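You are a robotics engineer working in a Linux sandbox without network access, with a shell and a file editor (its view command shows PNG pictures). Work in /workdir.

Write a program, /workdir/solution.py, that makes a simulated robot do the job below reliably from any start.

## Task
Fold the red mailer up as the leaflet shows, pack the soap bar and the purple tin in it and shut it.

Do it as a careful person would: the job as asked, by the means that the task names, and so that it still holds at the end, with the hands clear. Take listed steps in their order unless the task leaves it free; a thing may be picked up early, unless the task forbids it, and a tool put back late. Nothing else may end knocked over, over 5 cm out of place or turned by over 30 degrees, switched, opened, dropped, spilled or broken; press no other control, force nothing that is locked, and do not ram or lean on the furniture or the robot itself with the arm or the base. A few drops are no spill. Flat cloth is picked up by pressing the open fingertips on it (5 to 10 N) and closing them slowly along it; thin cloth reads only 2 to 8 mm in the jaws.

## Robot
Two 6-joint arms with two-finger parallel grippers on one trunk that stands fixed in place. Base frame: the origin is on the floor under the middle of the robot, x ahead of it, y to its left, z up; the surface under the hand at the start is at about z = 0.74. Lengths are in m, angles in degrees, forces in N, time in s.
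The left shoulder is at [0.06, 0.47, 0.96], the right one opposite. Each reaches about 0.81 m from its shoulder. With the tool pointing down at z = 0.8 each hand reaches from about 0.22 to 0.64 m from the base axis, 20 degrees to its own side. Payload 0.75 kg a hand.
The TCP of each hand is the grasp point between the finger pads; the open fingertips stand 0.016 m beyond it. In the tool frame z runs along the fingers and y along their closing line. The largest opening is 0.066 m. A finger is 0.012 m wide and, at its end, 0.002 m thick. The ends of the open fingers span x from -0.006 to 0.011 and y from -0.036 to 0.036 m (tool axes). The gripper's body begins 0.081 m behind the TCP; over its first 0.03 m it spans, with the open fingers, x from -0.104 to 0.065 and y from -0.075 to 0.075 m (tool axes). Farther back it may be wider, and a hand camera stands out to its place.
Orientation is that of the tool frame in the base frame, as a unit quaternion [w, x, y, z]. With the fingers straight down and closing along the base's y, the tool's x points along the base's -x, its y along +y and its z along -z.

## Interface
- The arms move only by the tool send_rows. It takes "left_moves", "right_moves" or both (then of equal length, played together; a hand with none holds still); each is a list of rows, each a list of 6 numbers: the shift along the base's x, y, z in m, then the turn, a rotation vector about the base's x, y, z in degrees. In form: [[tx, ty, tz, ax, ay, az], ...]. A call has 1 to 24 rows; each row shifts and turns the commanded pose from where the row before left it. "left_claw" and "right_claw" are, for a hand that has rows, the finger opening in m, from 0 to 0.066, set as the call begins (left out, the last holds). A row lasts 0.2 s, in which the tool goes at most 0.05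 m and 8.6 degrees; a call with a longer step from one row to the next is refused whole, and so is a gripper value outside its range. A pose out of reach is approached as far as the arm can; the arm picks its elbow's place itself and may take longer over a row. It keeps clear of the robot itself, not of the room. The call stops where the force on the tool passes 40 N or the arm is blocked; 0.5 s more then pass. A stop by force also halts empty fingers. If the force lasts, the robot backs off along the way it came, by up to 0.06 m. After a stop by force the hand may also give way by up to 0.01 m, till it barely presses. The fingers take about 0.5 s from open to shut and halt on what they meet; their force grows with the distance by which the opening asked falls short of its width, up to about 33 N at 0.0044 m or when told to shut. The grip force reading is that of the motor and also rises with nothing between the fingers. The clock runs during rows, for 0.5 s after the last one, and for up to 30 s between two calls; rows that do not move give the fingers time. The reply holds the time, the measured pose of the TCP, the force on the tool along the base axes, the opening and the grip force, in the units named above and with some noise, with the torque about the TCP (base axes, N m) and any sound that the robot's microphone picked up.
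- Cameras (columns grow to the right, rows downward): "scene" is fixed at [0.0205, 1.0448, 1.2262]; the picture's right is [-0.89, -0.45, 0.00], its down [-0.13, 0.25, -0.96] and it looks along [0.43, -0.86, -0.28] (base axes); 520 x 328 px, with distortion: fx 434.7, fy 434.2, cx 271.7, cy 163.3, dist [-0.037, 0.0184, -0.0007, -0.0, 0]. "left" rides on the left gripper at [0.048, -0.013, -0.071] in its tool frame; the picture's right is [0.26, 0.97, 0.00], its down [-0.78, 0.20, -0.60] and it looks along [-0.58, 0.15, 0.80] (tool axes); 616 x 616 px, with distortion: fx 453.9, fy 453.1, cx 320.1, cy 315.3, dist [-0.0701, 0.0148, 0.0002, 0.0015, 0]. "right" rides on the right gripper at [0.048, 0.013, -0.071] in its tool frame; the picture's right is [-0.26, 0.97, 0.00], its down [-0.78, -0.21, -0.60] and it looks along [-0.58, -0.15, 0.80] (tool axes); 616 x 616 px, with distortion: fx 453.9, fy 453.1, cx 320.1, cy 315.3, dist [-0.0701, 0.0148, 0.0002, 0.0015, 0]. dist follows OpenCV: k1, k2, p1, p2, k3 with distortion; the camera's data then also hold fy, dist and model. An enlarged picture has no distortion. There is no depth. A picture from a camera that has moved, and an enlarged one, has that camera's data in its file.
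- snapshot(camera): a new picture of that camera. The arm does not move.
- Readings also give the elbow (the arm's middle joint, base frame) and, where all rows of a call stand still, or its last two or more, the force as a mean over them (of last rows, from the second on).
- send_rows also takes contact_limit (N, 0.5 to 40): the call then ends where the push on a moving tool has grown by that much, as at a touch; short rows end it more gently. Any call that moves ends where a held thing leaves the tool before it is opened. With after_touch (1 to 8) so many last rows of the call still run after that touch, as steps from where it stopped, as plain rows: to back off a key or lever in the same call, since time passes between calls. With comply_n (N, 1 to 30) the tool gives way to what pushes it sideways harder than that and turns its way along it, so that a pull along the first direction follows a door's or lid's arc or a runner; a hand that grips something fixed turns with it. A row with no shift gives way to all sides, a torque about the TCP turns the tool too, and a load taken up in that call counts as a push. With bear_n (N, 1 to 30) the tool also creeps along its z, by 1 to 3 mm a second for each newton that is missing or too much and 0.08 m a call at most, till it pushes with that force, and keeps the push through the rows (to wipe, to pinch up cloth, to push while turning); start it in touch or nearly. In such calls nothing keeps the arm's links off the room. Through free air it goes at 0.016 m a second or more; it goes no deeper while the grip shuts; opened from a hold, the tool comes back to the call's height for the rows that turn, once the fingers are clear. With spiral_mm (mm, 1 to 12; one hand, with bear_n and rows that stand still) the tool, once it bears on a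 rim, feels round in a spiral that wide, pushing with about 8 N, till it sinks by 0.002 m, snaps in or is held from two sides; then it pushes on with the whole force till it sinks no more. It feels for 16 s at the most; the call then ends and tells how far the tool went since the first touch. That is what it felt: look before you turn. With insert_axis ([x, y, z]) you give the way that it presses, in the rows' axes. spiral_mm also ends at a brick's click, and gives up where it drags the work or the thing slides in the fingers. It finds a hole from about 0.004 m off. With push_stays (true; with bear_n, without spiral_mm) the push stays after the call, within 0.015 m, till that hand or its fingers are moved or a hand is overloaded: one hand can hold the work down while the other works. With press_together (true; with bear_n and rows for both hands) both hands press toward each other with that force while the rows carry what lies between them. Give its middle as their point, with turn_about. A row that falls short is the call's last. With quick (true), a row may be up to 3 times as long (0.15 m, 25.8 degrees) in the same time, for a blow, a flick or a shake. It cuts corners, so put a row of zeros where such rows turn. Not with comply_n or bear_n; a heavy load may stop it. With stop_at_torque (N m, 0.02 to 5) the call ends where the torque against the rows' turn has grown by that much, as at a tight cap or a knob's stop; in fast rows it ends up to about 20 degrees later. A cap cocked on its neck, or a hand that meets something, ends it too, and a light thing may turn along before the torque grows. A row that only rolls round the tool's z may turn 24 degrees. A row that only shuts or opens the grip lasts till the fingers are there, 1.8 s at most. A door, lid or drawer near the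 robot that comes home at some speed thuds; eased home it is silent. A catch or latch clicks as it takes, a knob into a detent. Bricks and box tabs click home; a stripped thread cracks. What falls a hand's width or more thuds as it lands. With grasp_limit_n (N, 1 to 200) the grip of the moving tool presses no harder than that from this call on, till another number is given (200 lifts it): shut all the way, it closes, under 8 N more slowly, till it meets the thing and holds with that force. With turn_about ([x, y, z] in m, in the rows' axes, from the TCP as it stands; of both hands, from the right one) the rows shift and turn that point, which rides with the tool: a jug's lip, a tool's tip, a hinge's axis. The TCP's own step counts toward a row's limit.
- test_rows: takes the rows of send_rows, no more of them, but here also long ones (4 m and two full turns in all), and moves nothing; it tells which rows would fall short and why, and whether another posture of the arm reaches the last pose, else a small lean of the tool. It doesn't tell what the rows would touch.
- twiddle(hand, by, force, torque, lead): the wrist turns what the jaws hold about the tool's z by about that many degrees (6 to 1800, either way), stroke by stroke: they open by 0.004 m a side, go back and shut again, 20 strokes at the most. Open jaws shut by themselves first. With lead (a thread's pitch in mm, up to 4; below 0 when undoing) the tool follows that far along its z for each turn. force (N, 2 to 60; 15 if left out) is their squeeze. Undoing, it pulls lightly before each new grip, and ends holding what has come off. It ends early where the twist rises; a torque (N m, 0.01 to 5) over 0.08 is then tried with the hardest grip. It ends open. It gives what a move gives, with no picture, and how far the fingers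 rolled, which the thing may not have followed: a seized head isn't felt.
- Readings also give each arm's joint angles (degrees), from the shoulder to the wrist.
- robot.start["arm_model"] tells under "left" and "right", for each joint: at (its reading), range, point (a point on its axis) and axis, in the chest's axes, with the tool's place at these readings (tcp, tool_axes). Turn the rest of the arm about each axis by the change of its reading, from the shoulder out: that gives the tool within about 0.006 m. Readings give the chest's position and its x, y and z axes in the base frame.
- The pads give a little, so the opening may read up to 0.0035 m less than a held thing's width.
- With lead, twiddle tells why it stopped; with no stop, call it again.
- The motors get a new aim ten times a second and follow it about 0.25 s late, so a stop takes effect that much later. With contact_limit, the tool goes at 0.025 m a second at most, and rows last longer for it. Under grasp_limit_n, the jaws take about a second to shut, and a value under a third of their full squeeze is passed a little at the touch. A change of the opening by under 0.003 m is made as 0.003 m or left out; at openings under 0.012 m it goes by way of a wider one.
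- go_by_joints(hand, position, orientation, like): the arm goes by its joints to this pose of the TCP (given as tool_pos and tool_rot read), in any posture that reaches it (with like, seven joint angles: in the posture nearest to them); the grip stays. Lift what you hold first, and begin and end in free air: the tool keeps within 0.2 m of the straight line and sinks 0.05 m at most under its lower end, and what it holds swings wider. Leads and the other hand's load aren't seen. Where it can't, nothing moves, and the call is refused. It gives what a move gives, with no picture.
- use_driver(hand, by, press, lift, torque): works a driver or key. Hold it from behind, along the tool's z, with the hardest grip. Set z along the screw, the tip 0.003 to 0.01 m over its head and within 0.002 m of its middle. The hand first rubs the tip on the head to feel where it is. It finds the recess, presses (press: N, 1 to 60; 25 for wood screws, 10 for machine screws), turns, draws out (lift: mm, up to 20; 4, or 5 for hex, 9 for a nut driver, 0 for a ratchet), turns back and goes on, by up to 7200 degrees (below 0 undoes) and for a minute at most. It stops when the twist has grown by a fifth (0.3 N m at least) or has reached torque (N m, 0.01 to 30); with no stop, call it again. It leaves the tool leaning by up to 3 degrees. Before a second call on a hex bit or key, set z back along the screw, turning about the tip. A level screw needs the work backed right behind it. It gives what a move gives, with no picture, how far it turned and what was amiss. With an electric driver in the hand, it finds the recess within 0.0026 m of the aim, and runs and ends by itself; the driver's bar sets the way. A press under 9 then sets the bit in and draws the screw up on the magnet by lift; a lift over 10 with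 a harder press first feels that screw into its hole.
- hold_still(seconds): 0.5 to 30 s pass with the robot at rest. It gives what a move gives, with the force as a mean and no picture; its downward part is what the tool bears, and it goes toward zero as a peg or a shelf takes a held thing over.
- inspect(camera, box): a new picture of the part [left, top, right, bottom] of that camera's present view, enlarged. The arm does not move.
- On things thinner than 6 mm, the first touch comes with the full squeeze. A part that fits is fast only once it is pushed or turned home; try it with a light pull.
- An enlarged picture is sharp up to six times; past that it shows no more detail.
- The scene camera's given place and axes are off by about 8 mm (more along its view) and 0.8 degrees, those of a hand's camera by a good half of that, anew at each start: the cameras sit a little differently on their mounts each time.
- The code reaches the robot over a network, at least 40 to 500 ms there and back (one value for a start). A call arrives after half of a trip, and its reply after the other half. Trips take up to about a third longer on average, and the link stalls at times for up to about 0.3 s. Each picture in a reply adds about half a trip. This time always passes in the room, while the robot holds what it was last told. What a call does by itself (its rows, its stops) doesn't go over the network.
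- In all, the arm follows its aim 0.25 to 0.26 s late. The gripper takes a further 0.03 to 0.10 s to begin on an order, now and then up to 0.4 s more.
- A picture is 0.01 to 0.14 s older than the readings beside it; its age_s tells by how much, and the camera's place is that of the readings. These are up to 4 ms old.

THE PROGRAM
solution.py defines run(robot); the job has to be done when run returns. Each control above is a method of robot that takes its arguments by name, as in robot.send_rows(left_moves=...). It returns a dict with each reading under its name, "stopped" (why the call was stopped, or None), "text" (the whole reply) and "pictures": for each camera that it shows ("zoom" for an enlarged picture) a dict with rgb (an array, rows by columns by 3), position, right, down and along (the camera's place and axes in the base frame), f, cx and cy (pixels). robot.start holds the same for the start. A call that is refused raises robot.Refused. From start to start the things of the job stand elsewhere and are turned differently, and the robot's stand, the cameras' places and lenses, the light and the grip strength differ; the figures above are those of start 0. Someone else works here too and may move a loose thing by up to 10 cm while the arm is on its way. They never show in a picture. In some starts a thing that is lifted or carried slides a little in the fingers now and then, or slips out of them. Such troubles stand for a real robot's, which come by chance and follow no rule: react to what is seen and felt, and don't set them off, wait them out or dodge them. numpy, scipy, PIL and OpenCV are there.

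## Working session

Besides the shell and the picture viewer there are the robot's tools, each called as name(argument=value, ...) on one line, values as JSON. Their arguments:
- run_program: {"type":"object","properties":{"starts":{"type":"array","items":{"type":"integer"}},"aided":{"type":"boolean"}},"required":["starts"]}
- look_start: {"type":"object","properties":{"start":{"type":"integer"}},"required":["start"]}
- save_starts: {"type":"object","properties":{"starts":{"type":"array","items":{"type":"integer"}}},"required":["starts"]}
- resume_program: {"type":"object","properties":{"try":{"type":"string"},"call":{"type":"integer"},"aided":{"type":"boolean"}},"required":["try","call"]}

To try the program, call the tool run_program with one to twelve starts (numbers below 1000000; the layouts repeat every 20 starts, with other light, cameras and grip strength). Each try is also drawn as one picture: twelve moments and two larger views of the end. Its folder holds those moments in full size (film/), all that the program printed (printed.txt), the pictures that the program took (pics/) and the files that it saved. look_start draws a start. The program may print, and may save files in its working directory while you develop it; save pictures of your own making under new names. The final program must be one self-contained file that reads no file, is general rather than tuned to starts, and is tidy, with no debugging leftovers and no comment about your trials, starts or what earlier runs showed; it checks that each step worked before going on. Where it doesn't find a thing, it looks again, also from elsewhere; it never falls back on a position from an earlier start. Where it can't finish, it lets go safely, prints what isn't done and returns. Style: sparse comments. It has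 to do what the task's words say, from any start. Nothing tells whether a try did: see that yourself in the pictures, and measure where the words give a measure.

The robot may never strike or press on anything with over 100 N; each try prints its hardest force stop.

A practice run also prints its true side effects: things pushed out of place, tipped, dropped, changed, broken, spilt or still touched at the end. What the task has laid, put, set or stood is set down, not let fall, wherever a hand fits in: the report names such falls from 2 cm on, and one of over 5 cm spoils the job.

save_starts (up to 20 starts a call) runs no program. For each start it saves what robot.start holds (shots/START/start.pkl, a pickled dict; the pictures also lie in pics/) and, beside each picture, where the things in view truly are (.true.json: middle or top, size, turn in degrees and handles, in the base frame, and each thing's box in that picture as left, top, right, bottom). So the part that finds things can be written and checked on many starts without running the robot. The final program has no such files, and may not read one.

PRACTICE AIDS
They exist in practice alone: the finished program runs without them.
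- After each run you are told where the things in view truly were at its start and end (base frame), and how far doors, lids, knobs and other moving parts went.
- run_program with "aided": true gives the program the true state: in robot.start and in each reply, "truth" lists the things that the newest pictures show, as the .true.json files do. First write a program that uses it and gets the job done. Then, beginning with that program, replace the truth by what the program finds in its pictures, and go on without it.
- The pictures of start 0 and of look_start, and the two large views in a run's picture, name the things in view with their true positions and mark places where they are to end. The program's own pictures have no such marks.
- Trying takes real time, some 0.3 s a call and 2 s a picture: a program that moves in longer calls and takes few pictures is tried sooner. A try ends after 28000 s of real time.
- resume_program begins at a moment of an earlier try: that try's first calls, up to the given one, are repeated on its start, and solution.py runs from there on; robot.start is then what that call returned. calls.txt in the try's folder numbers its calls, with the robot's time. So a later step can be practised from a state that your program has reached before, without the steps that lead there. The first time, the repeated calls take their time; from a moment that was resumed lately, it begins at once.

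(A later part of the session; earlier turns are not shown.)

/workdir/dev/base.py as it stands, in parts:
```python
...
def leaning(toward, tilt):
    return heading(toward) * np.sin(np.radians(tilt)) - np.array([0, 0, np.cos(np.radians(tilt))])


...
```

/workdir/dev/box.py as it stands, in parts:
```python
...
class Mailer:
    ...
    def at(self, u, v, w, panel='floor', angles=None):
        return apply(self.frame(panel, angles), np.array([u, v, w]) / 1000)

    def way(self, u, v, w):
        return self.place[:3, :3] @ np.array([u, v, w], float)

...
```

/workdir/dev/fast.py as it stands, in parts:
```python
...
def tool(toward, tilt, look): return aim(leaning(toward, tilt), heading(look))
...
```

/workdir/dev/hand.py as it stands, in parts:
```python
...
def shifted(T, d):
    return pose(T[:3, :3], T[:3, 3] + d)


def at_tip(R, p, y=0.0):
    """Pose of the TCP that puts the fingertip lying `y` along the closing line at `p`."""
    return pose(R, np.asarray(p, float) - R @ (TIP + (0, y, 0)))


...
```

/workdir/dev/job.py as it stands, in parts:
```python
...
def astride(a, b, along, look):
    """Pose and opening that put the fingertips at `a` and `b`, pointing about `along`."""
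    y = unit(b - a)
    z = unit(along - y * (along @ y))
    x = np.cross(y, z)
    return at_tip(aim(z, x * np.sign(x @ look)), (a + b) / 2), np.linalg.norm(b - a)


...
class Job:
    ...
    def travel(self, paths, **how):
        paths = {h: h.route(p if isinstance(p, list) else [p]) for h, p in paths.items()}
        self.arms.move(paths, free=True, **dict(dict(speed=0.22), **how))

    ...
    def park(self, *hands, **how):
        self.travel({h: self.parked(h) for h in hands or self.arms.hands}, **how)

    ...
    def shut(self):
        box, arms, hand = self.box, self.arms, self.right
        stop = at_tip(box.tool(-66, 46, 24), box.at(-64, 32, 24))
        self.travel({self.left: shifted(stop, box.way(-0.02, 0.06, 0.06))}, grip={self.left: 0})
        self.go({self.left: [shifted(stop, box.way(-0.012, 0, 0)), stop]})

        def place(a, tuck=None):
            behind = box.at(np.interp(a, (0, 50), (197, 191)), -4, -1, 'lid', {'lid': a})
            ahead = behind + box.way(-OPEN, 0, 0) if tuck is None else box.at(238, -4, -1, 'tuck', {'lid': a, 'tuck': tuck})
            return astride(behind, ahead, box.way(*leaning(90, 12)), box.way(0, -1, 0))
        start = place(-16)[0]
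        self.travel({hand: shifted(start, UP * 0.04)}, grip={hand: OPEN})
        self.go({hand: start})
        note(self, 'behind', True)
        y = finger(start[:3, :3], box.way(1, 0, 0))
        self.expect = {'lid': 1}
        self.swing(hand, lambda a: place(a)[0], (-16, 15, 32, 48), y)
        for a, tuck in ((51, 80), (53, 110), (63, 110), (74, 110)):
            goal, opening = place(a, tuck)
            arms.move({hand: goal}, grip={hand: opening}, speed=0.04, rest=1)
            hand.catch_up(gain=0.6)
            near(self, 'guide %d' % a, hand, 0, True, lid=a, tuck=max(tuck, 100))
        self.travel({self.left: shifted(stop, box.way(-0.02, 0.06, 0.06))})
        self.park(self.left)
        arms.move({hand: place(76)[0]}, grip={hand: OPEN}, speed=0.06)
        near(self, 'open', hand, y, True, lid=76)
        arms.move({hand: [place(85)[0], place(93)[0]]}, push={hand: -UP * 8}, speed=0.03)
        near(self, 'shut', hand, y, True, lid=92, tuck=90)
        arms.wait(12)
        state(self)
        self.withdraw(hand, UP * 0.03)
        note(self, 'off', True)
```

```bash
cd /workdir; cat dev/x1.py dev/dbg.py dev/dry.py dev/rec.py dev/res.sh dev/mk.sh dev/lg.sh dev/geom.py
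```

```text
def run(robot):
    global JOB
    JOB = job = Job(robot); L, R = job.arms.hands
    L.offset[:] = [0.4, 0.4, 0.1, -0.9, -0.9, 0.8]; R.offset[:] = [0.8, -0.4, 1.3, -1.1, -3.2, 2.2]
    for h in (L, R): h.goal = h.pose()
    job.walls = 0
    job.box.place = flat_pose(0.3629, 0.002, -7.263, 0.74)
    def begin():
        job.travel({h: pose(aim((0, 0, -1), heading(-h.sign * 45)), (0.3, h.sign * 0.33, 1.0)) for h in (L, R)}, speed=.15)
        job.park(); note(job, 'parked')
    def S(f, *a): return lambda: (f(*a), job.park(), job.look())
    stages(job, [begin, S(job.front), S(job.start_wing), S(job.lift_back), S(job.fold_back), S(job.ears, R), S(job.ears, L),
        S(job.stand_walls), lambda: job.lift_side(L), S(job.roll_side, L), lambda: job.lift_side(R), S(job.roll_side, R),
        S(job.pack, L, (np.array([0.655, 0.265, 0.749]), heading(-63))), S(job.pack, R, (np.array([0.62, -0.215, 0.749]), heading(115))),
        lambda: (job.clamp(L), job.look(), job.crease_tuck(R), job.look()), lambda: (job.fold_tuck(R), job.look()), S(lambda: (job.fold_wing(R), job.unclamp(L))),
        S(lambda: (job.clamp(R), job.look(), job.fold_wing(L), job.unclamp(R))), S(job.shut),
    ])
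    note(job, "end", True)


import pickle, os
np.set_printoptions(suppress=True, linewidth=200, precision=1)
LOGF = open('log.txt', 'w')
def log(*a):
    print('%d:' % REC.n, *a, file=LOGF, flush=True)
TRUE = {'front wall': 'front', 'back wall': 'back', 'lid': 'lid', 'tuck flap': 'tuck'}
SHORT = {'front': 'F', 'back': 'B', 'lid': 'lid', 'tuck': 'tuck'}
for s_, c_ in (('left ', 'l'), ('right ', 'r')):
    for a_, b_, d_ in (('front ear', 'front ear', 'Fe'), ('back ear', 'back ear', 'Be'), ('outer wall', 'outer', 'O'), ('wall top', 'top', 'T'), ('inner wall', 'inner', 'I'), ('lid wing', 'wing', 'W')):
        TRUE[s_ + a_] = s_ + b_; SHORT[s_ + b_] = c_ + d_
def truth(reply):
    T = {t['name']: t for t in reply['truth']}
    ang = {TRUE[n[11:]]: t['now'] for n, t in T.items() if n[11:] in TRUE}
    if 'red mailer' not in T: return None, ang, None, T
    m = T['red mailer']
    P, Q = [(0, 0)], [m['centre'][:2]]
    for n, p in (('front wall', (-54, 0)), ('back wall', (54, 0)), ('left outer wall', (0, 88.3)), ('right outer wall', (0, -88.3))):
        if 'red mailer ' + n in T: P.append(p); Q.append(T['red mailer ' + n]['pivot'][:2])
    P, Q = np.array(P) / 1000, np.array(Q); p, q = P - P.mean(0), Q - Q.mean(0)
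    yaw = m['yaw'] + 90
    if len(P) > 3: yaw = yaw + np.clip(wrap(np.degrees(np.arctan2((p[:, 0] * q[:, 1] - p[:, 1] * q[:, 0]).sum(), (p * q).sum())) - yaw), -.45, .45)
    c = Q.mean(0) - rot((0, 0, 1), yaw)[:2, :2] @ P.mean(0)
    return flat_pose(c[0], c[1], yaw, 0.74), ang, m, T
def sv(a, n=1):
    return '(' + ' '.join('%.*f' % (n, x) for x in a) + ')'
def show(job, tag, hands=None):
    s = str(tag); arms = job.arms; B = job.box.place
    for h in hands or [h for h in arms.hands if h.tip()[2] < 0.9]:
        p = apply(inv(B), h.tip()); g = apply(inv(B), apply(h.goal, TIP))
        s += ' | %s %s e%s F%s w%.1f' % (h.side[0], sv(p * 1000, 0), sv((p - g) * 1000, 0), sv(h.force, 0), h.width * 1000)
    r = arms.reply
    extra = [l for l in r['text'].split('\n') if not any(l.startswith(k) for k in ('time', 'left_', 'right_', 'chest', 'left joints', 'right joints', 'stops so far'))]
    log(s, extra or '', r['stopped'] or '')
def state(job, cams=('scene',), take=False):
    A = {}; B = m = None
    for c in cams:
        b, ang, mm, T = truth(job.robot.snapshot(camera=c)); A.update(ang)
        if b is not None and B is None: B, m = b, mm
    s = ''
    if B is not None:
        d = inv(job.box.place) @ B
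        s = 'box %s %.1f moved %s %.1f tilt %d' % (sv(m['centre'], 3), yaw_of(B), sv(d[:2, 3] * 1000, 0), yaw_of(d), m['tilt'])
        if take: job.box.place = B
    job.seen = dict(getattr(job, 'seen', {}), **A)
    if take: job.box.angle.update(job.seen)
    log('     ', s, ' '.join('%s=%.0f' % (v, A[k]) for k, v in SHORT.items() if k in A and abs(A[k]) > 1.5), '?' + ','.join(v for k, v in SHORT.items() if k not in A))
    return B, A
def zoom(job, p=(0, 0, 50), r=0.17):
    p = job.box.at(*p)
    v = View(job.robot.start['pictures']['scene'])
    c = v.project(np.array(p)); d = r * v.K[0, 0] / np.linalg.norm(v.T[:3, 3] - p)
    box = [max(0, c[0] - d), max(0, c[1] - d * .7), min(519, c[0] + d), min(327, c[1] + d * .7)]
    return job.robot.inspect(camera='scene', box=[int(x) for x in box])
DRY = False
def note(job, tag, pic=False, **expect):
    """dev: log the state; in a dry run, check clearances with the expected angles"""
    if DRY: return job.arms.check(tag, expect, pic)
    show(job, tag); state(job)
    if pic: zoom(job)
def near(job, tag, hand, y=0.0, pic=False, **expect):
    if DRY: return job.arms.check(tag, expect, pic)
    B = job.box.place; p = apply(inv(B), hand.tip(y)); g = apply(inv(B), apply(hand.goal, TIP + (0, y, 0)))
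    b, A, m, T = truth(job.robot.snapshot(camera='scene')); d = inv(B) @ b if b is not None else np.eye(4)
    r = job.arms.reply
    extra = [l for l in r['text'].split('\n') if not any(l.startswith(k) for k in ('time', 'left_', 'right_', 'chest', 'left joints', 'right joints', 'stops so far'))]
    log(tag, hand.side[0], sv(p * 1000), 'goal', sv(g * 1000, 0), 'F', sv(B[:3, :3].T @ hand.force, 0), 'w%.0f' % (hand.width * 1000), 'box', sv(d[:2, 3] * 1000, 0), '%.1f' % yaw_of(d), 'tilt %d' % m['tilt'] if m and m['tilt'] > 1 else '', ' '.join('%s=%.0f' % (v, A[k]) for k, v in SHORT.items() if k in A and abs(A[k]) > 1.5), extra or '', r['stopped'] or '')
    if pic: zoom(job)

def stages(job, todo):
    """dev: run the stages, saving a checkpoint after each; on a resume go on from the checkpoint"""
    first = 0
    if not DRY and REC.saved:
        first, hands, box, more = REC.saved
        for h, d in zip(job.arms.hands, hands): h.__dict__.update(d)
        job.box.__dict__.update(box); job.__dict__.update(more); job.arms.reply = dict(text='', stopped=None)
    for i, f in enumerate(todo):
        if i < first: continue
        f()
        if not DRY:
            more = {k: v for k, v in job.__dict__.items() if k not in ('robot', 'arms', 'left', 'right', 'box', 'eyes')}
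            pickle.dump((i + 1, [{k: v for k, v in h.__dict__.items() if k != 'chain'} for h in job.arms.hands], job.box.__dict__, more), open('ck%d.pkl' % REC.n, 'wb'))
            log('==== checkpoint after stage', i)
# dry run: python3 dev/dry.py files... ; checks reach and clearances between notes
import sys, os, types
exec(open('/workdir/dev/geom.py').read())
os.chdir('/tmp')
for f in ['dev/box.py', 'dev/dbg.py'] + [a for a in sys.argv[1:] if a.endswith('.py')]: exec(open('/workdir/' + f).read())
ONLY = [a for a in sys.argv[1:] if not a.endswith('.py') and not a.isdigit()]; FROM = max([int(a) for a in sys.argv[1:] if a.isdigit()] + [0]); STAGE = 0
DRY = True; Job.press = lambda *a, **k: None; Hand.catch_up = lambda *a, **k: None; IMG = []
LONG = {v: k for k, v in SHORT.items()}
def log(*a): pass
def state(*a, **k): pass
def zoom(*a, **k): pass
def show(*a, **k): pass
def stages(job, todo):
    global STAGE
    for STAGE, f in enumerate(todo): f()
class Arms:
    _c = 0
    @property
    def clicks(self):
        Arms._c += 1; return Arms._c
    def __init__(self, robot):
        self.robot = robot
        self.left, self.right = (Hand(robot.start, s) for s in SIDES); self.hands = (self.left, self.right); self.trace = []; self.was = {}; self.reply = {}
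    def move(self, paths, speed=0.15, grip=None, push=None, rest=0, free=False, **k):
        paths = {h: [h.goal] + (p if isinstance(p, list) else [p]) for h, p in paths.items()}
        for h, w in (grip or {}).items(): h.opening = h.width = w
        marks = {h: np.cumsum([0] + [max(np.linalg.norm(gap(a, b)[:3]) / .015, np.degrees(np.linalg.norm(gap(a, b)[3:])) / 6, 1e-6) for a, b in zip(p, p[1:])]) for h, p in paths.items()}
        n = int(np.ceil(max([m[-1] for m in marks.values()] + [1])))
        for t in np.arange(1, n + 1) / n:
            for h, p in paths.items():
                s = np.interp(t * marks[h][-1], marks[h], np.arange(len(p))); i = min(int(s), len(p) - 2)
                h.goal = blend(p[i], p[i + 1], s - i)
                q, h.short = h.chain.solve(h.goal, h.q_goal + h.offset); h.dq = np.abs(q - h.offset - h.q_goal).max(); h.q = h.q_goal = q - h.offset
            self.trace.append({h.side: (h.goal, h.opening, h.q + h.offset, getattr(h, 'short', 0), getattr(h, 'dq', 0), h in paths) for h in self.hands})
        return True
    def settle(self, *a, **k): pass
    def wait(self, *a, **k): pass
    def take(self, *a): pass
    def check(self, tag, expect, pic):
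        box = JOB.box; now = {SHORT[k]: v for k, v in box.angle.items()}; now.update(self.was); end = dict(now, **expect)
        tr, self.trace = self.trace, []; self.was.update(expect)
        for k, v in expect.items(): box.angle[LONG[k]] = v
        if not tr or STAGE < FROM or (ONLY and not any(str(tag).startswith(o) for o in ONLY)): return
        worst = {}
        def low(k, c):
            if k not in worst or c[0] < worst[k][0]: worst[k] = c
        for i, st in enumerate(tr):
            t = (i + 1) / len(tr); a = {k: now[k] + (end[k] - now[k]) * t for k in now}; bp = box_parts(box.place, a); P = {}
            for s, (T, w, q, miss, dq, moved) in st.items():
                P[s] = hand_parts(T, w, s, q)[0]; c = s[0]
                low(c + ' box', clear(P[s], bp, skip=lambda x, y: (y == 'floor' or (y[1:] == 'O' and a[y] == 0)) and x[:2] in ('f+', 'f-'), far=.03) + ('%.1f' % t,))
                z, k = min((v[:, 2].min() - .74, k) for k, v in P[s].items() if k[:2] not in ('f+', 'f-')); low(c + ' table', (min(z, .03), k, '', '%.1f' % t))
                low(c + ' plat', clear(P[s], {'p': boxpts((-.2, .165), (-.38, .38), (.6, .85))}, far=.03) + ('%.1f' % t,))
                if miss > .001: low(c + ' MISS', (-miss, '', '', '%.1f' % t))
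                if abs(q[4]) < 15: low(c + ' q5', (abs(q[4]) / 1000, '', '', '%.1f' % t))
                if dq > 15: low(c + ' dq', (-dq / 1000, '', '', '%.1f' % t))
                m = np.minimum(q - CH[s].range[:, 0], CH[s].range[:, 1] - q); m[2] -= 15
                if m.min() < 6: low(c + ' lim', (m.min() / 1000, 'q%d' % (m.argmin() + 1), '', '%.1f' % t))
            low('hands', clear(P['left'], P['right'], far=.03) + ('%.1f' % t,))
        print('%-16s' % str(tag), '; '.join('%s %.0f %s-%s@%s' % (k, c[0] * 1000, c[1], c[2], c[3]) for k, c in worst.items() if c[0] < .0299), '| q', *[np.round(st[s][2]).astype(int).tolist() for s in SIDES if st[s][5]])
        if pic: IMG.extend(scene(box.place, end, {s: st[s][:2] for s in SIDES}, str(tag), size=(400, 300), span=.55, views=VIEWS))
VIEWS = ((-.7, -.5, .45), (0, -1, .02), (-1, 0, .02), (0, 0, 1))
robot = types.SimpleNamespace(start=START, hold_still=lambda **k: None)
run(robot)
if IMG: save(IMG, len(VIEWS))


class Recorder:
    def __init__(self, robot):
        import shutil
        self.robot, self.Refused, self.n, self.upto = robot, robot.Refused, 0, 0
        self.start, self.saved = robot.start, None
        if 'arm_model' not in robot.start or robot.start['time'] > 0.5:
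            folder, upto = open('/workdir/dev/resume.txt').read().split()
            self.upto = int(upto); self.tape = open('/workdir/runs/%s/tape.pkl' % folder, 'rb')
            self.start = pickle.load(self.tape)
            path = '/workdir/runs/%s/ck%s.pkl' % (folder, upto)
            if os.path.exists(path): self.saved = pickle.load(open(path, 'rb')); self.n = self.upto
        self.out = open('tape.pkl', 'wb'); pickle.dump(self.start, self.out)
    def __getattr__(self, name):
        def call(**k):
            if name == 'test_rows': return self.robot.test_rows(**k)
            self.n += 1
            if self.n <= self.upto:
                was, r = pickle.load(self.tape)
                assert was == name, (self.n, was, name)
                if self.n == self.upto: log('---- resumed at', self.n)
            else:
                r = dict(getattr(self.robot, name)(**k))
            pickle.dump((name, r), self.out); self.out.flush()
            return r
        return call
_run = run
def run(robot):
    global REC
    REC = Recorder(robot)
    _run(REC)
#!/bin/bash
# res.sh RUN CALL: build and set the resume point
cd /workdir; echo "$(basename runs/$1_*) $2" > dev/resume.txt; dev/mk.sh dev/job.py dev/x1.py; cat dev/resume.txt
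#!/bin/bash
cd /workdir; cat dev/base.py dev/cam.py dev/hand.py dev/box.py dev/dbg.py "$@" dev/rec.py > solution.py; python3 -m py_compile solution.py
#!/bin/bash
# lg.sh FROM TO: compact log of the last run between call numbers
cd /workdir; R=${3:-$(ls -d runs/* | tail -1)}; awk -F: -v a=${1:-0} -v b=${2:-99999} '$1>=a && $1<=b' $R/log.txt | grep -v ': go' | sed 's/ ?.*//; s/ goal / g/; s/^\([0-9]*\):       box ([^)]*)/\1: box/; s/ tilt 0//; s/ box (-\?0 -\?0) -\?0\.[0-4]//; s/  */ /g' | cut -c1-${W:-190}; grep -A22 Traceback $R/printed.txt | tail -2
# offline geometry: hands, arms, box; clearance and drawing
import sys, pickle, numpy as np, cv2
from scipy.spatial import ConvexHull
exec(open('/workdir/dev/base.py').read()); exec(open('/workdir/dev/cam.py').read()); exec(open('/workdir/dev/hand.py').read())
np.set_printoptions(suppress=True, linewidth=200, precision=1)
START = pickle.load(open('/workdir/shots/1/start.pkl', 'rb'))
CH = {s: Chain(START, s) for s in SIDES}
def boxpts(x, y, z): return np.array([(a, b, c) for a in x for b in y for c in z], float)
def cyl(p, q, r, n=8):
    p, q = np.array(p, float), np.array(q, float); d = unit(q - p); a = unit(np.cross(d, [0.3, 0.5, 0.8])); b = np.cross(d, a)
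    ring = np.array([np.cos(t) * a + np.sin(t) * b for t in np.arange(n) * 2 * np.pi / n]) * r
    return np.vstack([p + ring, q + ring])
def gripper(w):
    h = w * 500
    P = {}
    for s in (1, -1):
        P['f%+d' % s] = np.vstack([boxpts((-4, 9), (s * h, s * (h + 2.5)), (16.5,)), boxpts((-19, 23), (s * (h + 4), s * (h + 23)), (-30,)), boxpts((-25, 28), (s * (h + 6), s * (h + 27)), (-52, -72))])
    P['rail'] = boxpts((-37, 33), (-75, 75), (-72, -100))
    P['motor'] = cyl((0, 0, -97), (0, 0, -175), 33)
    P['block'] = np.vstack([boxpts((-60, -110), (-22, 22), (-90, -137)), boxpts((-30,), (-15, 15), (-100, -120))])
    P['cam'] = boxpts((33, 65), (-28, 28), (-68, -95))
    return {k: v / 1000 for k, v in P.items()}
def hand_parts(T, w, side=None, q=None):
    P = {k: apply(T, v) for k, v in gripper(w).items()}
    if side:
        q, miss = CH[side].solve(T, q if q is not None else seed(side, T))
        _, pts, ax = CH[side].frames(q)
        P['wrist'] = cyl(pts[4] - ax[4] * .035, pts[4] + ax[4] * .035, .035)
        P['fore'] = cyl(pts[3] - (pts[4] - pts[3]) * 1.3, pts[4], .033)
        P['upper'] = cyl(pts[1], pts[2], .035)
        return P, q, miss
    return P
def seed(side, T):
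    c = CH[side]; w = T[:3, 3] - .205 * T[:3, 2]
    best = None
    for q6 in (-90, 0, 90):
        q = np.array([-np.degrees(np.arctan2(w[1] - c.point[0][1], w[0] - c.point[0][0])), 30, 70, 0, 70, q6])
        q, m = c.solve(T, q)
        sc = m * 1000 + abs(q[3]) / 90 + abs(q[5]) / 400
        if best is None or sc < best[0]: best = (sc, q)
    return best[1]
HALF = dict(
 floor=[(-54, -88.3), (54, -88.3), (54, 88.3), (-54, 88.3)],
 F=[(-108.5, -84.8), (-54, -84.8), (-54, 84.8), (-108.5, 84.8)], B=[(54, -84.8), (109, -84.8), (109, 84.8), (54, 84.8)],
 lid=[(109, -76.9), (213.5, -76.9), (213.5, 76.9), (109, 76.9)],
 tuck=[(213.5, -71.5), (241, -71.5), (251, -69), (258, -62), (261, -52), (261, 52), (258, 62), (251, 69), (241, 71.5), (213.5, 71.5)],
 Fe=[(-106.8, 84.8), (-105, 110), (-91, 135), (-60, 135), (-56, 131), (-56, 84.8)], Be=[(106.8, 84.8), (105, 110), (91, 135), (60, 135), (56, 131), (56, 84.8)],
 O=[(-54.3, 88.3), (-54.3, 143.4), (54.3, 143.4), (54.3, 88.3)], T=[(-50.5, 143.4), (-50.3, 150), (50.3, 150), (50.5, 143.4)],
 I=[(-50.3, 150), (-48, 202.5), (48, 202.5), (50.3, 150)], t1=[(19, 202.5), (21, 205.5), (36, 205.5), (38, 202.5)], t2=[(-19, 202.5), (-21, 205.5), (-36, 205.5), (-38, 202.5)],
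 W=[(111, 76.9), (114, 88), (122, 100), (137, 112), (154, 122), (190, 122), (205, 76.9)])
def panel_frames(a):
    g = lambda k: a.get(k, 0)
    def H(p, ax, d): return about(np.array([p[0], p[1], 1.5]) / 1000, ax, d)
    T = {'floor': np.eye(4), 'F': H((-54, 0), (0, 1, 0), g('F')), 'B': H((54, 0), (0, -1, 0), g('B'))}
    T['lid'] = T['B'] @ H((109, 0), (0, -1, 0), g('lid')); T['tuck'] = T['lid'] @ H((213.5, 0), (0, -1, 0), g('tuck'))
    for c, s in (('l', 1), ('r', -1)):
        for k, par, v in (('Fe', 'F', 84.8), ('Be', 'B', 84.8), ('O', 'floor', 88.3), ('T', c + 'O', 143.4), ('I', c + 'T', 150), ('W', 'lid', 76.9)):
            T[c + k] = T[par] @ H((0, s * v), (s, 0, 0), g(c + k))
        T[c + 't1'] = T[c + 't2'] = T[c + 'I']
    return T
def box_parts(B, a):
    P = {}
    for k, T in panel_frames(a).items():
        o = np.array(HALF[k] if k in HALF else HALF[k[1:]], float)
        if k not in HALF and k[0] == 'r': o = o * (1, -1)
        P[k] = apply(B @ T, np.vstack([np.c_[o, np.full(len(o), z)] for z in (0, 3)]) / 1000)
    return P
def cdist(A, B, it=40):
    """distance of two convex hulls (Frank-Wolfe on the difference); negative: rough depth"""
    d = A.mean(0) - B.mean(0)
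    from scipy.optimize import nnls
    D = (A[:, None] - B[None]).reshape(-1, 3)
    try: eq = ConvexHull(D).equations
    except Exception: eq = ConvexHull(D, qhull_options='QJ').equations
    m = eq[:, 3].max()
    if m <= 0: return m
    x, _ = nnls(np.vstack([D.T, np.ones(len(D)) * 10]), [0, 0, 0, 10])
    return np.linalg.norm(D.T @ x)
def clear(P, Q, skip=lambda a, b: False, far=.04):
    best = (far, '', '')
    for a, A in P.items():
        for b, Bq in Q.items():
            if skip(a, b): continue
            lo = np.maximum(A.min(0) - Bq.max(0), Bq.min(0) - A.max(0)).max()
            if lo > max(best[0], 0): continue
            d = cdist(A, Bq)
            if d < best[0]: best = (d, a, b)
    return best
def draw(groups, eye, at, size=(600, 450), f=None, label=''):
    eye, at = np.array(eye, float), np.array(at, float); z = unit(at - eye); x = unit(np.cross(z, (0, 0, 1)) if abs(z[2]) < .999 else np.array([0, -1., 0])); y = np.cross(z, x)
    f = f or size[0] * np.linalg.norm(at - eye) / .55
    img = np.full((size[1], size[0], 3), (200, 170, 140), np.uint8); Z = np.zeros((size[1], size[0]))
    gx, gy = np.meshgrid(np.arange(size[0]), np.arange(size[1]))
    for parts, col in groups:
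        for V in parts.values():
            h = ConvexHull(V); C = (V - eye) @ np.array([x, y, z]).T; px = C[:, :2] / C[:, 2:] * f + np.array(size) / 2
            for s, e in zip(h.simplices, h.equations):
                if e[:3] @ eye + e[3] < 0 or C[s, 2].min() < .02: continue
                lo = np.clip(px[s].min(0).astype(int), 0, size); hi = np.clip(px[s].max(0).astype(int) + 2, 0, size)
                if (hi <= lo).any(): continue
                m = np.zeros((hi[1] - lo[1], hi[0] - lo[0]), np.uint8); cv2.fillConvexPoly(m, np.round((px[s] - lo) * 16).astype(np.int32), 1, shift=4)
                n = np.array([x, y, z]) @ e[:3]; d = n @ C[s[0]]
                sl = (slice(lo[1], hi[1]), slice(lo[0], hi[0]))
                iz = np.clip((n[0] * (gx[sl] - size[0] / 2) / f + n[1] * (gy[sl] - size[1] / 2) / f + n[2]) / d, 1 / C[s, 2].max(), 1 / C[s, 2].min())
                k = (m > 0) & (iz > Z[sl]); Z[sl][k] = iz[k]
                img[sl][k] = np.array(col) * (.55 + .45 * e[:3] @ unit([-.3, -.5, .8]))
    cv2.putText(img, label, (5, 18), 0, .5, (0, 0, 0), 1)
    return img
def scene(B, a, hands, label='', views=((-.6, -.5, .45), (0, -1, .02)), at=None, size=(600, 450), span=.55):
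    G = [(box_parts(B, a), (70, 80, 240))]
    for s, (T, w) in hands.items(): G.append((hand_parts(T, w, s)[0], (90, 160, 90) if s == 'left' else (170, 110, 90)))
    at = apply(B, (0, 0, .07)) if at is None else at
    return [draw(G, at + B[:3, :3] @ unit(v) * 1.5, at, size, size[0] * 1.5 / span, label) for v in views]
def save(imgs, n=2, path='/workdir/pics/a.png'):
    imgs = list(imgs) + [imgs[0] * 0] * (-len(imgs) % n)
    cv2.imwrite(path, np.vstack([np.hstack(imgs[i:i + n]) for i in range(0, len(imgs), n)]))
def report(B, a, hands):
    P = {s: hand_parts(T, w, s) for s, (T, w) in hands.items()}; bp = box_parts(B, a); out = ''
    fm = lambda c: '%.0f %s-%s' % (c[0] * 1000, c[1], c[2])
    for s, (p, q, miss) in P.items():
        out += '%s q%s miss%.0f table %.0f box %s | ' % (s[0], np.round(q).astype(int), miss * 1000, min(v[:, 2].min() for k, v in p.items() if k[0:2] not in ('f+', 'f-')) * 1000 - 740, fm(clear(p, bp)))
    if len(P) == 2: out += 'hands ' + fm(clear(P['left'][0], P['right'][0]))
    return out
```

```bash
cd /workdir; python3 - <<'E'
s=open('dev/job.py').read()
s=s.replace("return astride(behind, ahead, box.way(*leaning(90, 12)), box.way(0, -1, 0))","return astride(behind, ahead, box.way(*leaning(90, 14)), box.way(0, 1, 0))")
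s=s.replace("stop = at_tip(box.tool(-66, 46, 24), box.at(-64, 32, 24))","stop = at_tip(box.tool(-50, 44, 30), box.at(-64, 36, 24))")
open('dev/job.py','w').write(s)
E
python3 dev/dry.py dev/job.py dev/x1.py 18
```

```text
behind           l box -2 f-1-F@0.7; l plat 22 cam-p@0.6; r box -6 f+1-tuck@1.0; r plat 18 block-p@0.0; l q5 2 -@0.5; l dq -115 -@0.6; l MISS -1056 -@0.6; l lim 0 q6-@0.6 | q [49, 43, 57, 8, 68, -36]
at 15            l box -2 f-1-F@0.2; l MISS -1034 -@0.2; l lim 0 q6-@0.2; r box -1 f+1-tuck@0.2 | q [54, 37, 67, 8, 64, -32]
at 32            l box -2 f-1-F@0.5; l MISS -1034 -@0.5; l lim 0 q6-@0.5; r box 0 f-1-lid@1.0 | q [56, 35, 72, 7, 60, -30]
at 48            l box -2 f-1-F@0.5; l MISS -1034 -@0.5; l lim 0 q6-@0.5; r box -0 f-1-lid@1.0; hands 26 rail-f+1@1.0 | q [58, 34, 76, 7, 57, -28]
guide 51         l box -2 f-1-F@1.0; l MISS -1034 -@1.0; l lim 0 q6-@1.0; r box -1 f-1-lid@1.0 | q [56, 36, 74, 8, 58, -30]
guide 53         l box -2 f-1-F@0.2; l MISS -1034 -@0.2; l lim 0 q6-@0.2; r box -2 f-1-lid@0.2; hands 29 rail-rail@1.0 | q [63, 32, 84, -15, 45, -13]
guide 63         l box -2 f-1-F@0.5; l MISS -1034 -@0.5; l lim 0 q6-@0.5; r box -1 f+1-tuck@0.5; hands 15 rail-f+1@1.0 | q [68, 32, 90, -34, 39, 5]
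guide 74         l box -2 f-1-F@0.5; l MISS -1034 -@0.5; l lim 0 q6-@0.5; r box -1 f+1-tuck@0.5; hands 9 rail-block@1.0 | q [72, 34, 96, -59, 37, 28]
open             l box -1 f-1-F@0.0; l plat 18 rail-p@0.2; l MISS -958 -@0.0; l lim 0 q6-@0.0; r box -1 f-1-lid@1.0; hands -23 rail-block@0.4; l q5 6 -@0.4; l dq -39 -@0.4 | q [60, 36, 81, 7, 50, -26]
shut             r box -2 f-1-lid@1.0 | q [61, 38, 83, 7, 47, -26]
off              r box 8 f-1-lid@0.1 | q [60, 29, 82, 6, 57, -26]
end               | q [32, 0, 116, 10, 59, -63] [32, 0, 116, 10, 59, -63]
```

```bash
cd /workdir; python3 - <<'E'
s=open('dev/job.py').read()
s=s.replace("stop = at_tip(box.tool(-50, 44, 30), box.at(-64, 36, 24))","stop = at_tip(box.tool(-66, 46, 24), box.at(-70, 32, 24))")
s=s.replace("""        self.travel({self.left: shifted(stop, box.way(-0.02, 0.06, 0.06))})
        self.park(self.left)
""","""        self.travel({self.left: [shifted(stop, box.way(-0.02, 0.06, 0.02)), shifted(stop, box.way(-0.01, 0.2, 0.06))]})
""")
open('dev/job.py','w').write(s)
E
python3 dev/dry.py dev/job.py dev/x1.py 18
```

```text
behind           l box -1 f-1-F@0.7; r box -6 f+1-tuck@1.0; r plat 18 block-p@0.0 | q [49, 43, 57, 8, 68, -36]
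at 15            l box -1 f-1-F@0.2; r box -1 f+1-tuck@0.2 | q [54, 37, 67, 8, 64, -32]
at 32            l box -1 f-1-F@0.5; r box 0 f-1-lid@1.0 | q [56, 35, 72, 7, 60, -30]
at 48            l box -1 f-1-F@0.5; r box -0 f-1-lid@1.0 | q [58, 34, 76, 7, 57, -28]
guide 51         l box -1 f-1-F@1.0; r box -1 f-1-lid@1.0 | q [56, 36, 74, 8, 58, -30]
guide 53         l box -1 f-1-F@0.2; r box -2 f-1-lid@0.2 | q [63, 32, 84, -15, 45, -13]
guide 63         l box -1 f-1-F@0.5; r box -1 f+1-tuck@0.5; hands 26 rail-f+1@1.0 | q [68, 32, 90, -34, 39, 5]
guide 74         l box -1 f-1-F@0.5; r box -1 f+1-tuck@0.5; hands 14 rail-block@1.0 | q [72, 34, 96, -59, 37, 28]
open             l box 4 f-1-F@0.0; r box -1 f-1-lid@1.0; hands 10 rail-block@0.1 | q [60, 36, 81, 7, 50, -26]
shut             r box -2 f-1-lid@1.0 | q [61, 38, 83, 7, 47, -26]
off              r box 8 f-1-lid@0.1 | q [60, 29, 82, 6, 57, -26]
end               | q [32, 0, 116, 10, 59, -63] [32, 0, 116, 10, 59, -63]
```

```bash
cd /workdir; sed -i 's/start = place(-16)\[0\]/start = place(box.angle["lid"] - 8)[0]/; s/(-16, 15, 32, 48), y)/(box.angle["lid"] - 8, 15, 32, 48), y)/' dev/job.py; dev/res.sh 041 521
```

```text
041_start1 521
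```

resume_program(try="runs/041_start1", call=521, aided=true)

```text
start 1: the program crashed; ended at 672 s after 68 calls; force stops 0; side effects: gift box right side is still touched; gift box right inner is still touched; gift soap is still touched; gift box front is still touched; picture: runs/042_start1/film.png
truly, at the start (base frame, m): red mailer middle [0.363, 0.002, 0.741], turned -97.0 degrees; soap bar middle [0.655, 0.265, 0.749], turned -63.0 degrees; red mailer inside top [0.367, 0.001, 0.743], turned -97.0 degrees; purple tin middle [0.62, -0.215, 0.749], turned 115.0 degrees; red mailer right outer wall middle [0.348, -0.113, 0.741], turned to -0.0 degrees (shut 90.0, open 0.0); red mailer right wall top middle [0.345, -0.144, 0.741], turned to 0.0 degrees (shut 90.0, open 0.0); red mailer right front ear middle [0.27, -0.096, 0.741], turned to -0.0 degrees (shut 90.0, open 0.0); red mailer right inner wall middle [0.341, -0.174, 0.741], turned to 0.0 degrees (shut 90.0, open 0.0); red mailer right back ear middle [0.429, -0.116, 0.741], turned to 0.0 degrees (shut 90.0, open 0.0); red mailer front wall middle [0.282, 0.012, 0.741], turned to 0.0 degrees (shut 90.0, open 0.0); red mailer back wall middle [0.444, -0.008, 0.741], turned to -0.0 degrees (shut 90.0, open 0.0); red mailer right lid wing middle [0.512, -0.115, 0.741], turned to 0.0 degrees (shut 90.0, open 0.0); red mailer lid middle [0.523, -0.018, 0.741], turned to -0.0 degrees (shut 90.0, open 0.0); red mailer left outer wall middle [0.378, 0.117, 0.741], turned to -0.0 degrees (shut 90.0, open 0.0); red mailer left front ear middle [0.297, 0.12, 0.741], turned to -0.0 degrees (shut 90.0, open 0.0); red mailer left back ear middle [0.456, 0.1, 0.741], turned to 0.0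 degrees (shut 90.0, open 0.0)
truly, at the end (base frame, m): red mailer middle [0.249, -0.261, 0.892], turned 0.0 degrees; soap bar middle [0.315, -0.043, 0.844], turned 174.0 degrees; purple tin middle [0.62, -0.215, 0.749], turned 115.0 degrees; red mailer right outer wall middle [0.334, -0.254, 0.928], turned to 89.6 degrees (shut 90.0, open 0.0); red mailer right inner wall middle [0.328, -0.254, 0.929], turned to 99.3 degrees (shut 90.0, open 0.0); red mailer right front ear middle [0.33, -0.284, 0.934], turned to 89.5 degrees (shut 90.0, open 0.0); red mailer right wall top middle [0.328, -0.248, 0.955], turned to 81.1 degrees (shut 90.0, open 0.0); red mailer front wall middle [0.245, -0.307, 0.931], turned to 89.3 degrees (shut 90.0, open 0.0); red mailer back wall middle [0.248, -0.202, 0.905], turned to 89.3 degrees (shut 90.0, open 0.0); red mailer right lid wing middle [0.336, -0.18, 0.993], turned to -0.3 degrees (shut 90.0, open 0.0); red mailer lid middle [0.24, -0.18, 0.982], turned to -1.3 degrees (shut 90.0, open 0.0); red mailer left inner wall middle [0.165, -0.254, 0.911], turned to 98.1 degrees (shut 90.0, open 0.0); red mailer left front ear middle [0.161, -0.284, 0.916], turned to 89.5 degrees (shut 90.0, open 0.0); red mailer left wall top middle [0.159, -0.248, 0.936], turned to 81.0 degrees (shut 90.0, open 0.0); red mailer left outer wall middle [0.158, -0.254, 0.909], turned to 89.5 degrees (shut 90.0, open 0.0); red mailer left back ear middle [0.163, -0.225, 0.901], turned to 89.5 degrees (shut 90.0, open 0.0)
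truly, parts that move: red mailer right outer wall turns from 90 (shut) to 0 (open) degrees: -0 at the start, -1.9 to 90.5 on the way, 89.6 at the end; red mailer right wall top turns from 90 (shut) to 0 (open) degrees: 0 at the start, -0.2 to 98.3 on the way, 81.1 at the end; red mailer right front ear turns from 90 (shut) to 0 (open) degrees: -0 at the start, -5 to 158 on the way, 89.5 at the end; red mailer right inner wall turns from 90 (shut) to 0 (open) degrees: 0 at the start, 0 to 106.8 on the way, 99.3 at the end; red mailer right back ear turns from 90 (shut) to 0 (open) degrees: 0 at the start, -28.8 to 152.1 on the way, 89.5 at the end; red mailer front wall turns from 90 (shut) to 0 (open) degrees: 0 at the start, 0 to 95.6 on the way, 89.3 at the end; red mailer back wall turns from 90 (shut) to 0 (open) degrees: -0 at the start, -0 to 148.5 on the way, 89.3 at the end; red mailer right lid wing turns from 90 (shut) to 0 (open) degrees: 0 at the start, -23.5 to 26.7 on the way, -0.3 at the end
Traceback (most recent call last):
  File "solution.py", line 1035, in run
    _run(REC)
    ~~~~^^^^^
  File "solution.py", line 997, in run
    stages(job, [begin, S(job.front), S(job.start_wing), S(job.lift_back), S(job.fold_back), S(job.ears, R), S(job.ears, L),
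    ~~~~~~^^^^^^^^^^^^^^^^^^^^^^^^^^^^^^^^^^^^^^^^^^^^^^^^^^^^^^^^^^^^^^^^^^^^^^^^^^^^^^^^^^^^^^^^^^^^^^^^^^^^^^^^^^^^^^^^^^
  File "solution.py", line 474, in stages
    f()
    ~^^
  File "solution.py", line 996, in <lambda>
    def S(f, *a): return lambda: (f(*a), job.park(), job.look())
                                  ~^^^^
  File "solution.py", line 876, in pack
    self.travel({hand: [shifted(grasp, -grasp[:3, 2] * 0.1), shifted(down, box.way(-0.02, s * 0.12, 0.1)), shifted(down, box.way(-0.016, 0, 0.07))]}, speed=0.15)
    ~~~~~~~~~~~^^^^^^^^^^^^^^^^^^^^^^^^^^^^^^^^^^^^^^^^^^^^^^^^^^^^^^^^^^^^^^^^^^^^^^^^^^^^^^^^^^^^^^^^^^^^^^^^^^^^^^^^^^^^^^^^^^^^^^^^^^^^^^^^^^^^^^^^^^^^^^^^^^
  File "solution.py", line 525, in travel
    self.arms.move(paths, free=True, **dict(dict(speed=0.22), **how))
    ~~~~~~~~~~~~~~^^^^^^^^^^^^^^^^^^^^^^^^^^^^^^^^^^^^^^^^^^^^^^^^^^^
  File "solution.py", line 314, in move
    self.play(plan, dict({h.side + '_claw': float(w) for h, w in grip.items()}, **extra))
    ~~~~~~~~~^^^^^^^^^^^^^^^^^^^^^^^^^^^^^^^^^^^^^^^^^^^^^^^^^^^^^^^^^^^^^^^^^^^^^^^^^^^^
  File "solution.py", line 323, in play
    rows = {h.side + '_moves': [h.row(*step) for step in steps[:24]] for h, steps in plan.items()}
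                                ~~~~~^^^^^^^
  File "solution.py", line 263, in row
    raise Trouble('the %s hand cannot reach %s' % (self.side, np.round(goal[:3, 3], 3)))
<run_path>.Trouble: the left hand cannot reach [ 0.3 -0.1  0.9]
```

```bash
cd /workdir; W=150 dev/lg.sh 521 600; ls runs/042_start1 runs/042_start1/pics; tail -70 runs/042_start1/calls.txt | cut -c1-100 | grep -n inspect
```

```text
523: open | l (-9 24 2) e(0 2 0) F(-4 6 24) w0.0 | r (-1 -153 35) e(0 0 -1) F(-2 -2 3) w36.1 
524: box -5.2 moved (3 -1) 0.8 F=88 B=88 lFe=90 lBe=90 lO=90 lT=81 lI=98 rFe=94 rBe=90 rO=50 rI=21
527: roll 0.5 r (-0.1 -123.4 48.2) g(-1 -123 49) F (-3 -1 3) w43 box (3 -1) 0.8 F=88 B=88 lFe=90 lBe=90 lO=90 lT=81 lI=98 rFe=94 rBe=90 rO=69 rI=21 
529: roll 1.0 r (-0.1 -89.9 56.0) g(-1 -91 54) F (-1 -4 -3) w40 box (3 -1) 0.8 F=88 B=88 lFe=90 lBe=90 lO=90 lT=81 lI=98 rFe=94 rBe=90 rO=90 rT=7 rI=2
532: roll 1.5 r (-0.2 -86.1 53.4) g(-1 -86 52) F (1 -4 0) w40 box (3 -1) 0.8 F=88 lFe=90 lBe=90 lO=90 lT=81 lI=98 rFe=94 rBe=91 rO=90 rT=14 rI=40 
534: roll 2.0 r (-0.0 -82.6 51.1) g(-1 -83 50) F (-0 -3 2) w36 box (3 -1) 0.8 F=88 lFe=90 lBe=90 lO=90 lT=81 lI=98 rFe=94 rBe=91 rO=90 rT=29 rI=43 
537: roll 2.5 r (0.2 -81.1 49.1) g(-1 -81 46) F (-0 -1 3) w33 box (3 -1) 0.8 F=88 B=88 lFe=90 lBe=90 lO=90 lT=81 lI=98 rFe=94 rBe=91 rO=90 rT=44 rI=44
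539: roll 3.0 r (0.0 -81.2 44.9) g(-1 -81 43) F (-0 -5 3) w28 box (3 -1) 0.8 F=88 B=88 lFe=90 lBe=90 lO=90 lT=81 lI=98 rFe=94 rBe=91 rO=90 rT=67 rI=40
545: alone r (-0.1 -78.3 47.2) g(-1 -81 43) F (-0 1 2) w28 box (3 1) 0.8 F=88 B=88 lT=81 lI=98 rFe=94 rBe=90 rO=90 rT=65 rI=35 
547: roll 3.5 r (-1.6 -77.2 41.2) g(-1 -79 40) F (0 -1 2) w27 box (2 2) 1.0 F=88 B=88 lT=81 lI=98 rFe=94 rBe=90 rO=90 rT=87 rI=35 
549: roll 4.0 r (-4.3 -76.4 31.9) g(-1 -78 36) F (-1 -2 3) w27 box (2 2) 0.8 F=88 B=88 lFe=90 lT=81 lI=98 rFe=92 rBe=90 rO=89 rT=98 rI=44 
552: roll 4.5 r (-3.6 -75.7 28.8) g(-1 -77 30) F (-2 -2 3) w27 box (2 2) 1.0 F=88 B=88 lFe=90 lT=81 lI=98 rFe=91 rBe=90 rO=89 rT=98 rI=48 
554: roll 5.0 r (-1.5 -76.5 24.7) g(-1 -77 24) F (-1 -2 3) w27 box (3 0) 0.9 F=88 B=88 lFe=90 lT=81 lI=98 rFe=91 rBe=90 rO=89 rT=98 rI=52 
557: roll 6.0 r (-1.0 -76.7 12.6) g(-1 -75 14) F (-1 -2 4) w32 box (3 -2) 1.3 F=88 B=88 lFe=90 lT=81 lI=98 rFe=89 rBe=89 rO=89 rT=98 rI=55 
559: pinch r (-1.8 -78.5 13.8) g(-1 -79 14) F (-1 -3 1) w23 box (3 0) 0.4 F=88 B=88 lFe=90 lT=81 lI=98 rFe=89 rBe=89 rO=89 rT=90 rI=74 
562: pinch r (-0.5 -82.5 14.0) g(-1 -82 14) F (-1 -1 1) w16 box (2 2) 0.8 F=88 B=88 lFe=90 lT=81 lI=98 rFe=90 rBe=90 rO=90 rT=70 rI=107 
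564: pinch r (0.0 -84.0 13.8) g(-1 -84 14) F (2 4 -1) w12 box (2 -0) 1.3 F=88 B=88 lFe=90 lT=81 lI=98 rFe=90 rBe=90 rO=90 rT=71 rI=106 
566: pinch r (0.0 -86.0 13.7) g(-1 -85 14) F (2 4 -1) w8 box (3 -1) 0.4 F=88 B=88 lFe=90 lT=81 lI=98 rFe=90 rBe=90 rO=90 rT=74 rI=107 
569: ease 8 r (-1.4 -87.0 4.9) g(-1 -85 11) F (2 3 13) w9 box (3 -2) 0.2 F=89 B=89 lFe=90 lO=90 lI=98 rFe=90 rBe=90 rO=90 rT=81 rI=99 ['heard: click, 
572: ease 5 r (-1.4 -87.0 4.6) g(-1 -85 8) F (0 1 14) w9 box (3 -2) 0.2 F=89 B=89 lFe=90 lO=90 lT=81 lI=98 rBe=90 rO=90 rT=81 rI=99 
575: ease 3 r (-1.3 -86.9 4.5) g(-1 -85 5) F (-4 -5 21) w9 box (3 -2) 0.2 F=89 B=89 lFe=90 lO=90 lT=81 lI=98 rBe=90 rO=90 rT=81 rI=99 
576: off | r (-1 -87 5) e(-0 -2 -0) F(-5 -5 21) w9.0 
577: box -5.8 moved (3 -2) 0.2 F=89 B=89 lFe=90 lO=90 lT=81 lI=98 rBe=90 rO=90 rT=81 rI=99
580: box 89.7 moved (-91 -266) 95.7 tilt 15 F=89 B=89 lFe=90 lO=90 lT=81 lI=98 rBe=90 rO=90 rT=81 rI=99
580: ==== checkpoint after stage 11
580: lean 12
584: astride | l (527 -402 7) e(-0 -1 -0) F(-6 2 0) w66.1 
585: box 89.6 moved (-1 1) -0.1 tilt 15 F=89 B=89 lFe=90 lO=90 lT=81 lI=98 rBe=90 rO=90 rT=81 rI=99
587: held | l (527 -402 7) e(-1 -1 -0) F(0 1 3) w42.6 
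588: box 89.5 moved (-1 2) -0.2 tilt 15 F=89 B=89 lFe=90 lT=81 lI=98 rFe=90 rBe=90 rO=90 rT=81 rI=99
  File "solution.py", line 996, in <lambda>
    def S(f, *a): return lambda: (f(*a), job.park(), job.look())
runs/042_start1:
calls.txt
ck580.pkl
film
film.png
log.txt
pics
printed.txt
solution.py
tape.pkl

runs/042_start1/pics:
571_zoom.json
571_zoom.png
574_scene.json
574_scene.png
575_zoom.json
575_zoom.png
577_scene.json
577_scene.png
579_scene.json
579_scene.png
580_zoom.json
580_zoom.png
582_scene.json
582_scene.png
584_scene.json
584_scene.png
585_zoom.json
585_zoom.png
587_scene.json
587_scene.png
589_scene.json
589_scene.png
590_zoom.json
590_zoom.png
595_scene.json
595_scene.png
597_scene.json
597_scene.png
599_scene.json
599_scene.png
600_zoom.json
600_zoom.png
602_scene.json
602_scene.png
604_scene.json
604_scene.png
605_zoom.json
605_zoom.png
607_scene.json
607_scene.png
609_scene.json
609_scene.png
612_scene.json
612_scene.png
614_scene.json
614_scene.png
616_scene.json
616_scene.png
617_zoom.json
617_zoom.png
619_scene.json
619_scene.png
620_zoom.json
620_zoom.png
622_scene.json
622_scene.png
623_zoom.json
623_zoom.png
625_scene.json
625_scene.png
626_zoom.json
626_zoom.png
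627_scene.json
627_scene.png
628_zoom.json
628_zoom.png
630_scene.json
630_scene.png
635_scene.json
635_scene.png
636_zoom.json
636_zoom.png
638_scene.json
638_scene.png
2:521 608.1 s inspect
6:525 610.5 s inspect
11:530 613.6 s inspect
16:535 616.3 s inspect
21:540 619.0 s inspect
31:550 632.1 s inspect
36:555 634.3 s inspect
48:567 642.5 s inspect
51:570 645.0 s inspect
54:573 646.7 s inspect
57:576 648.4 s inspect
59:578 648.7 s inspect
67:586 663.5 s inspect
```

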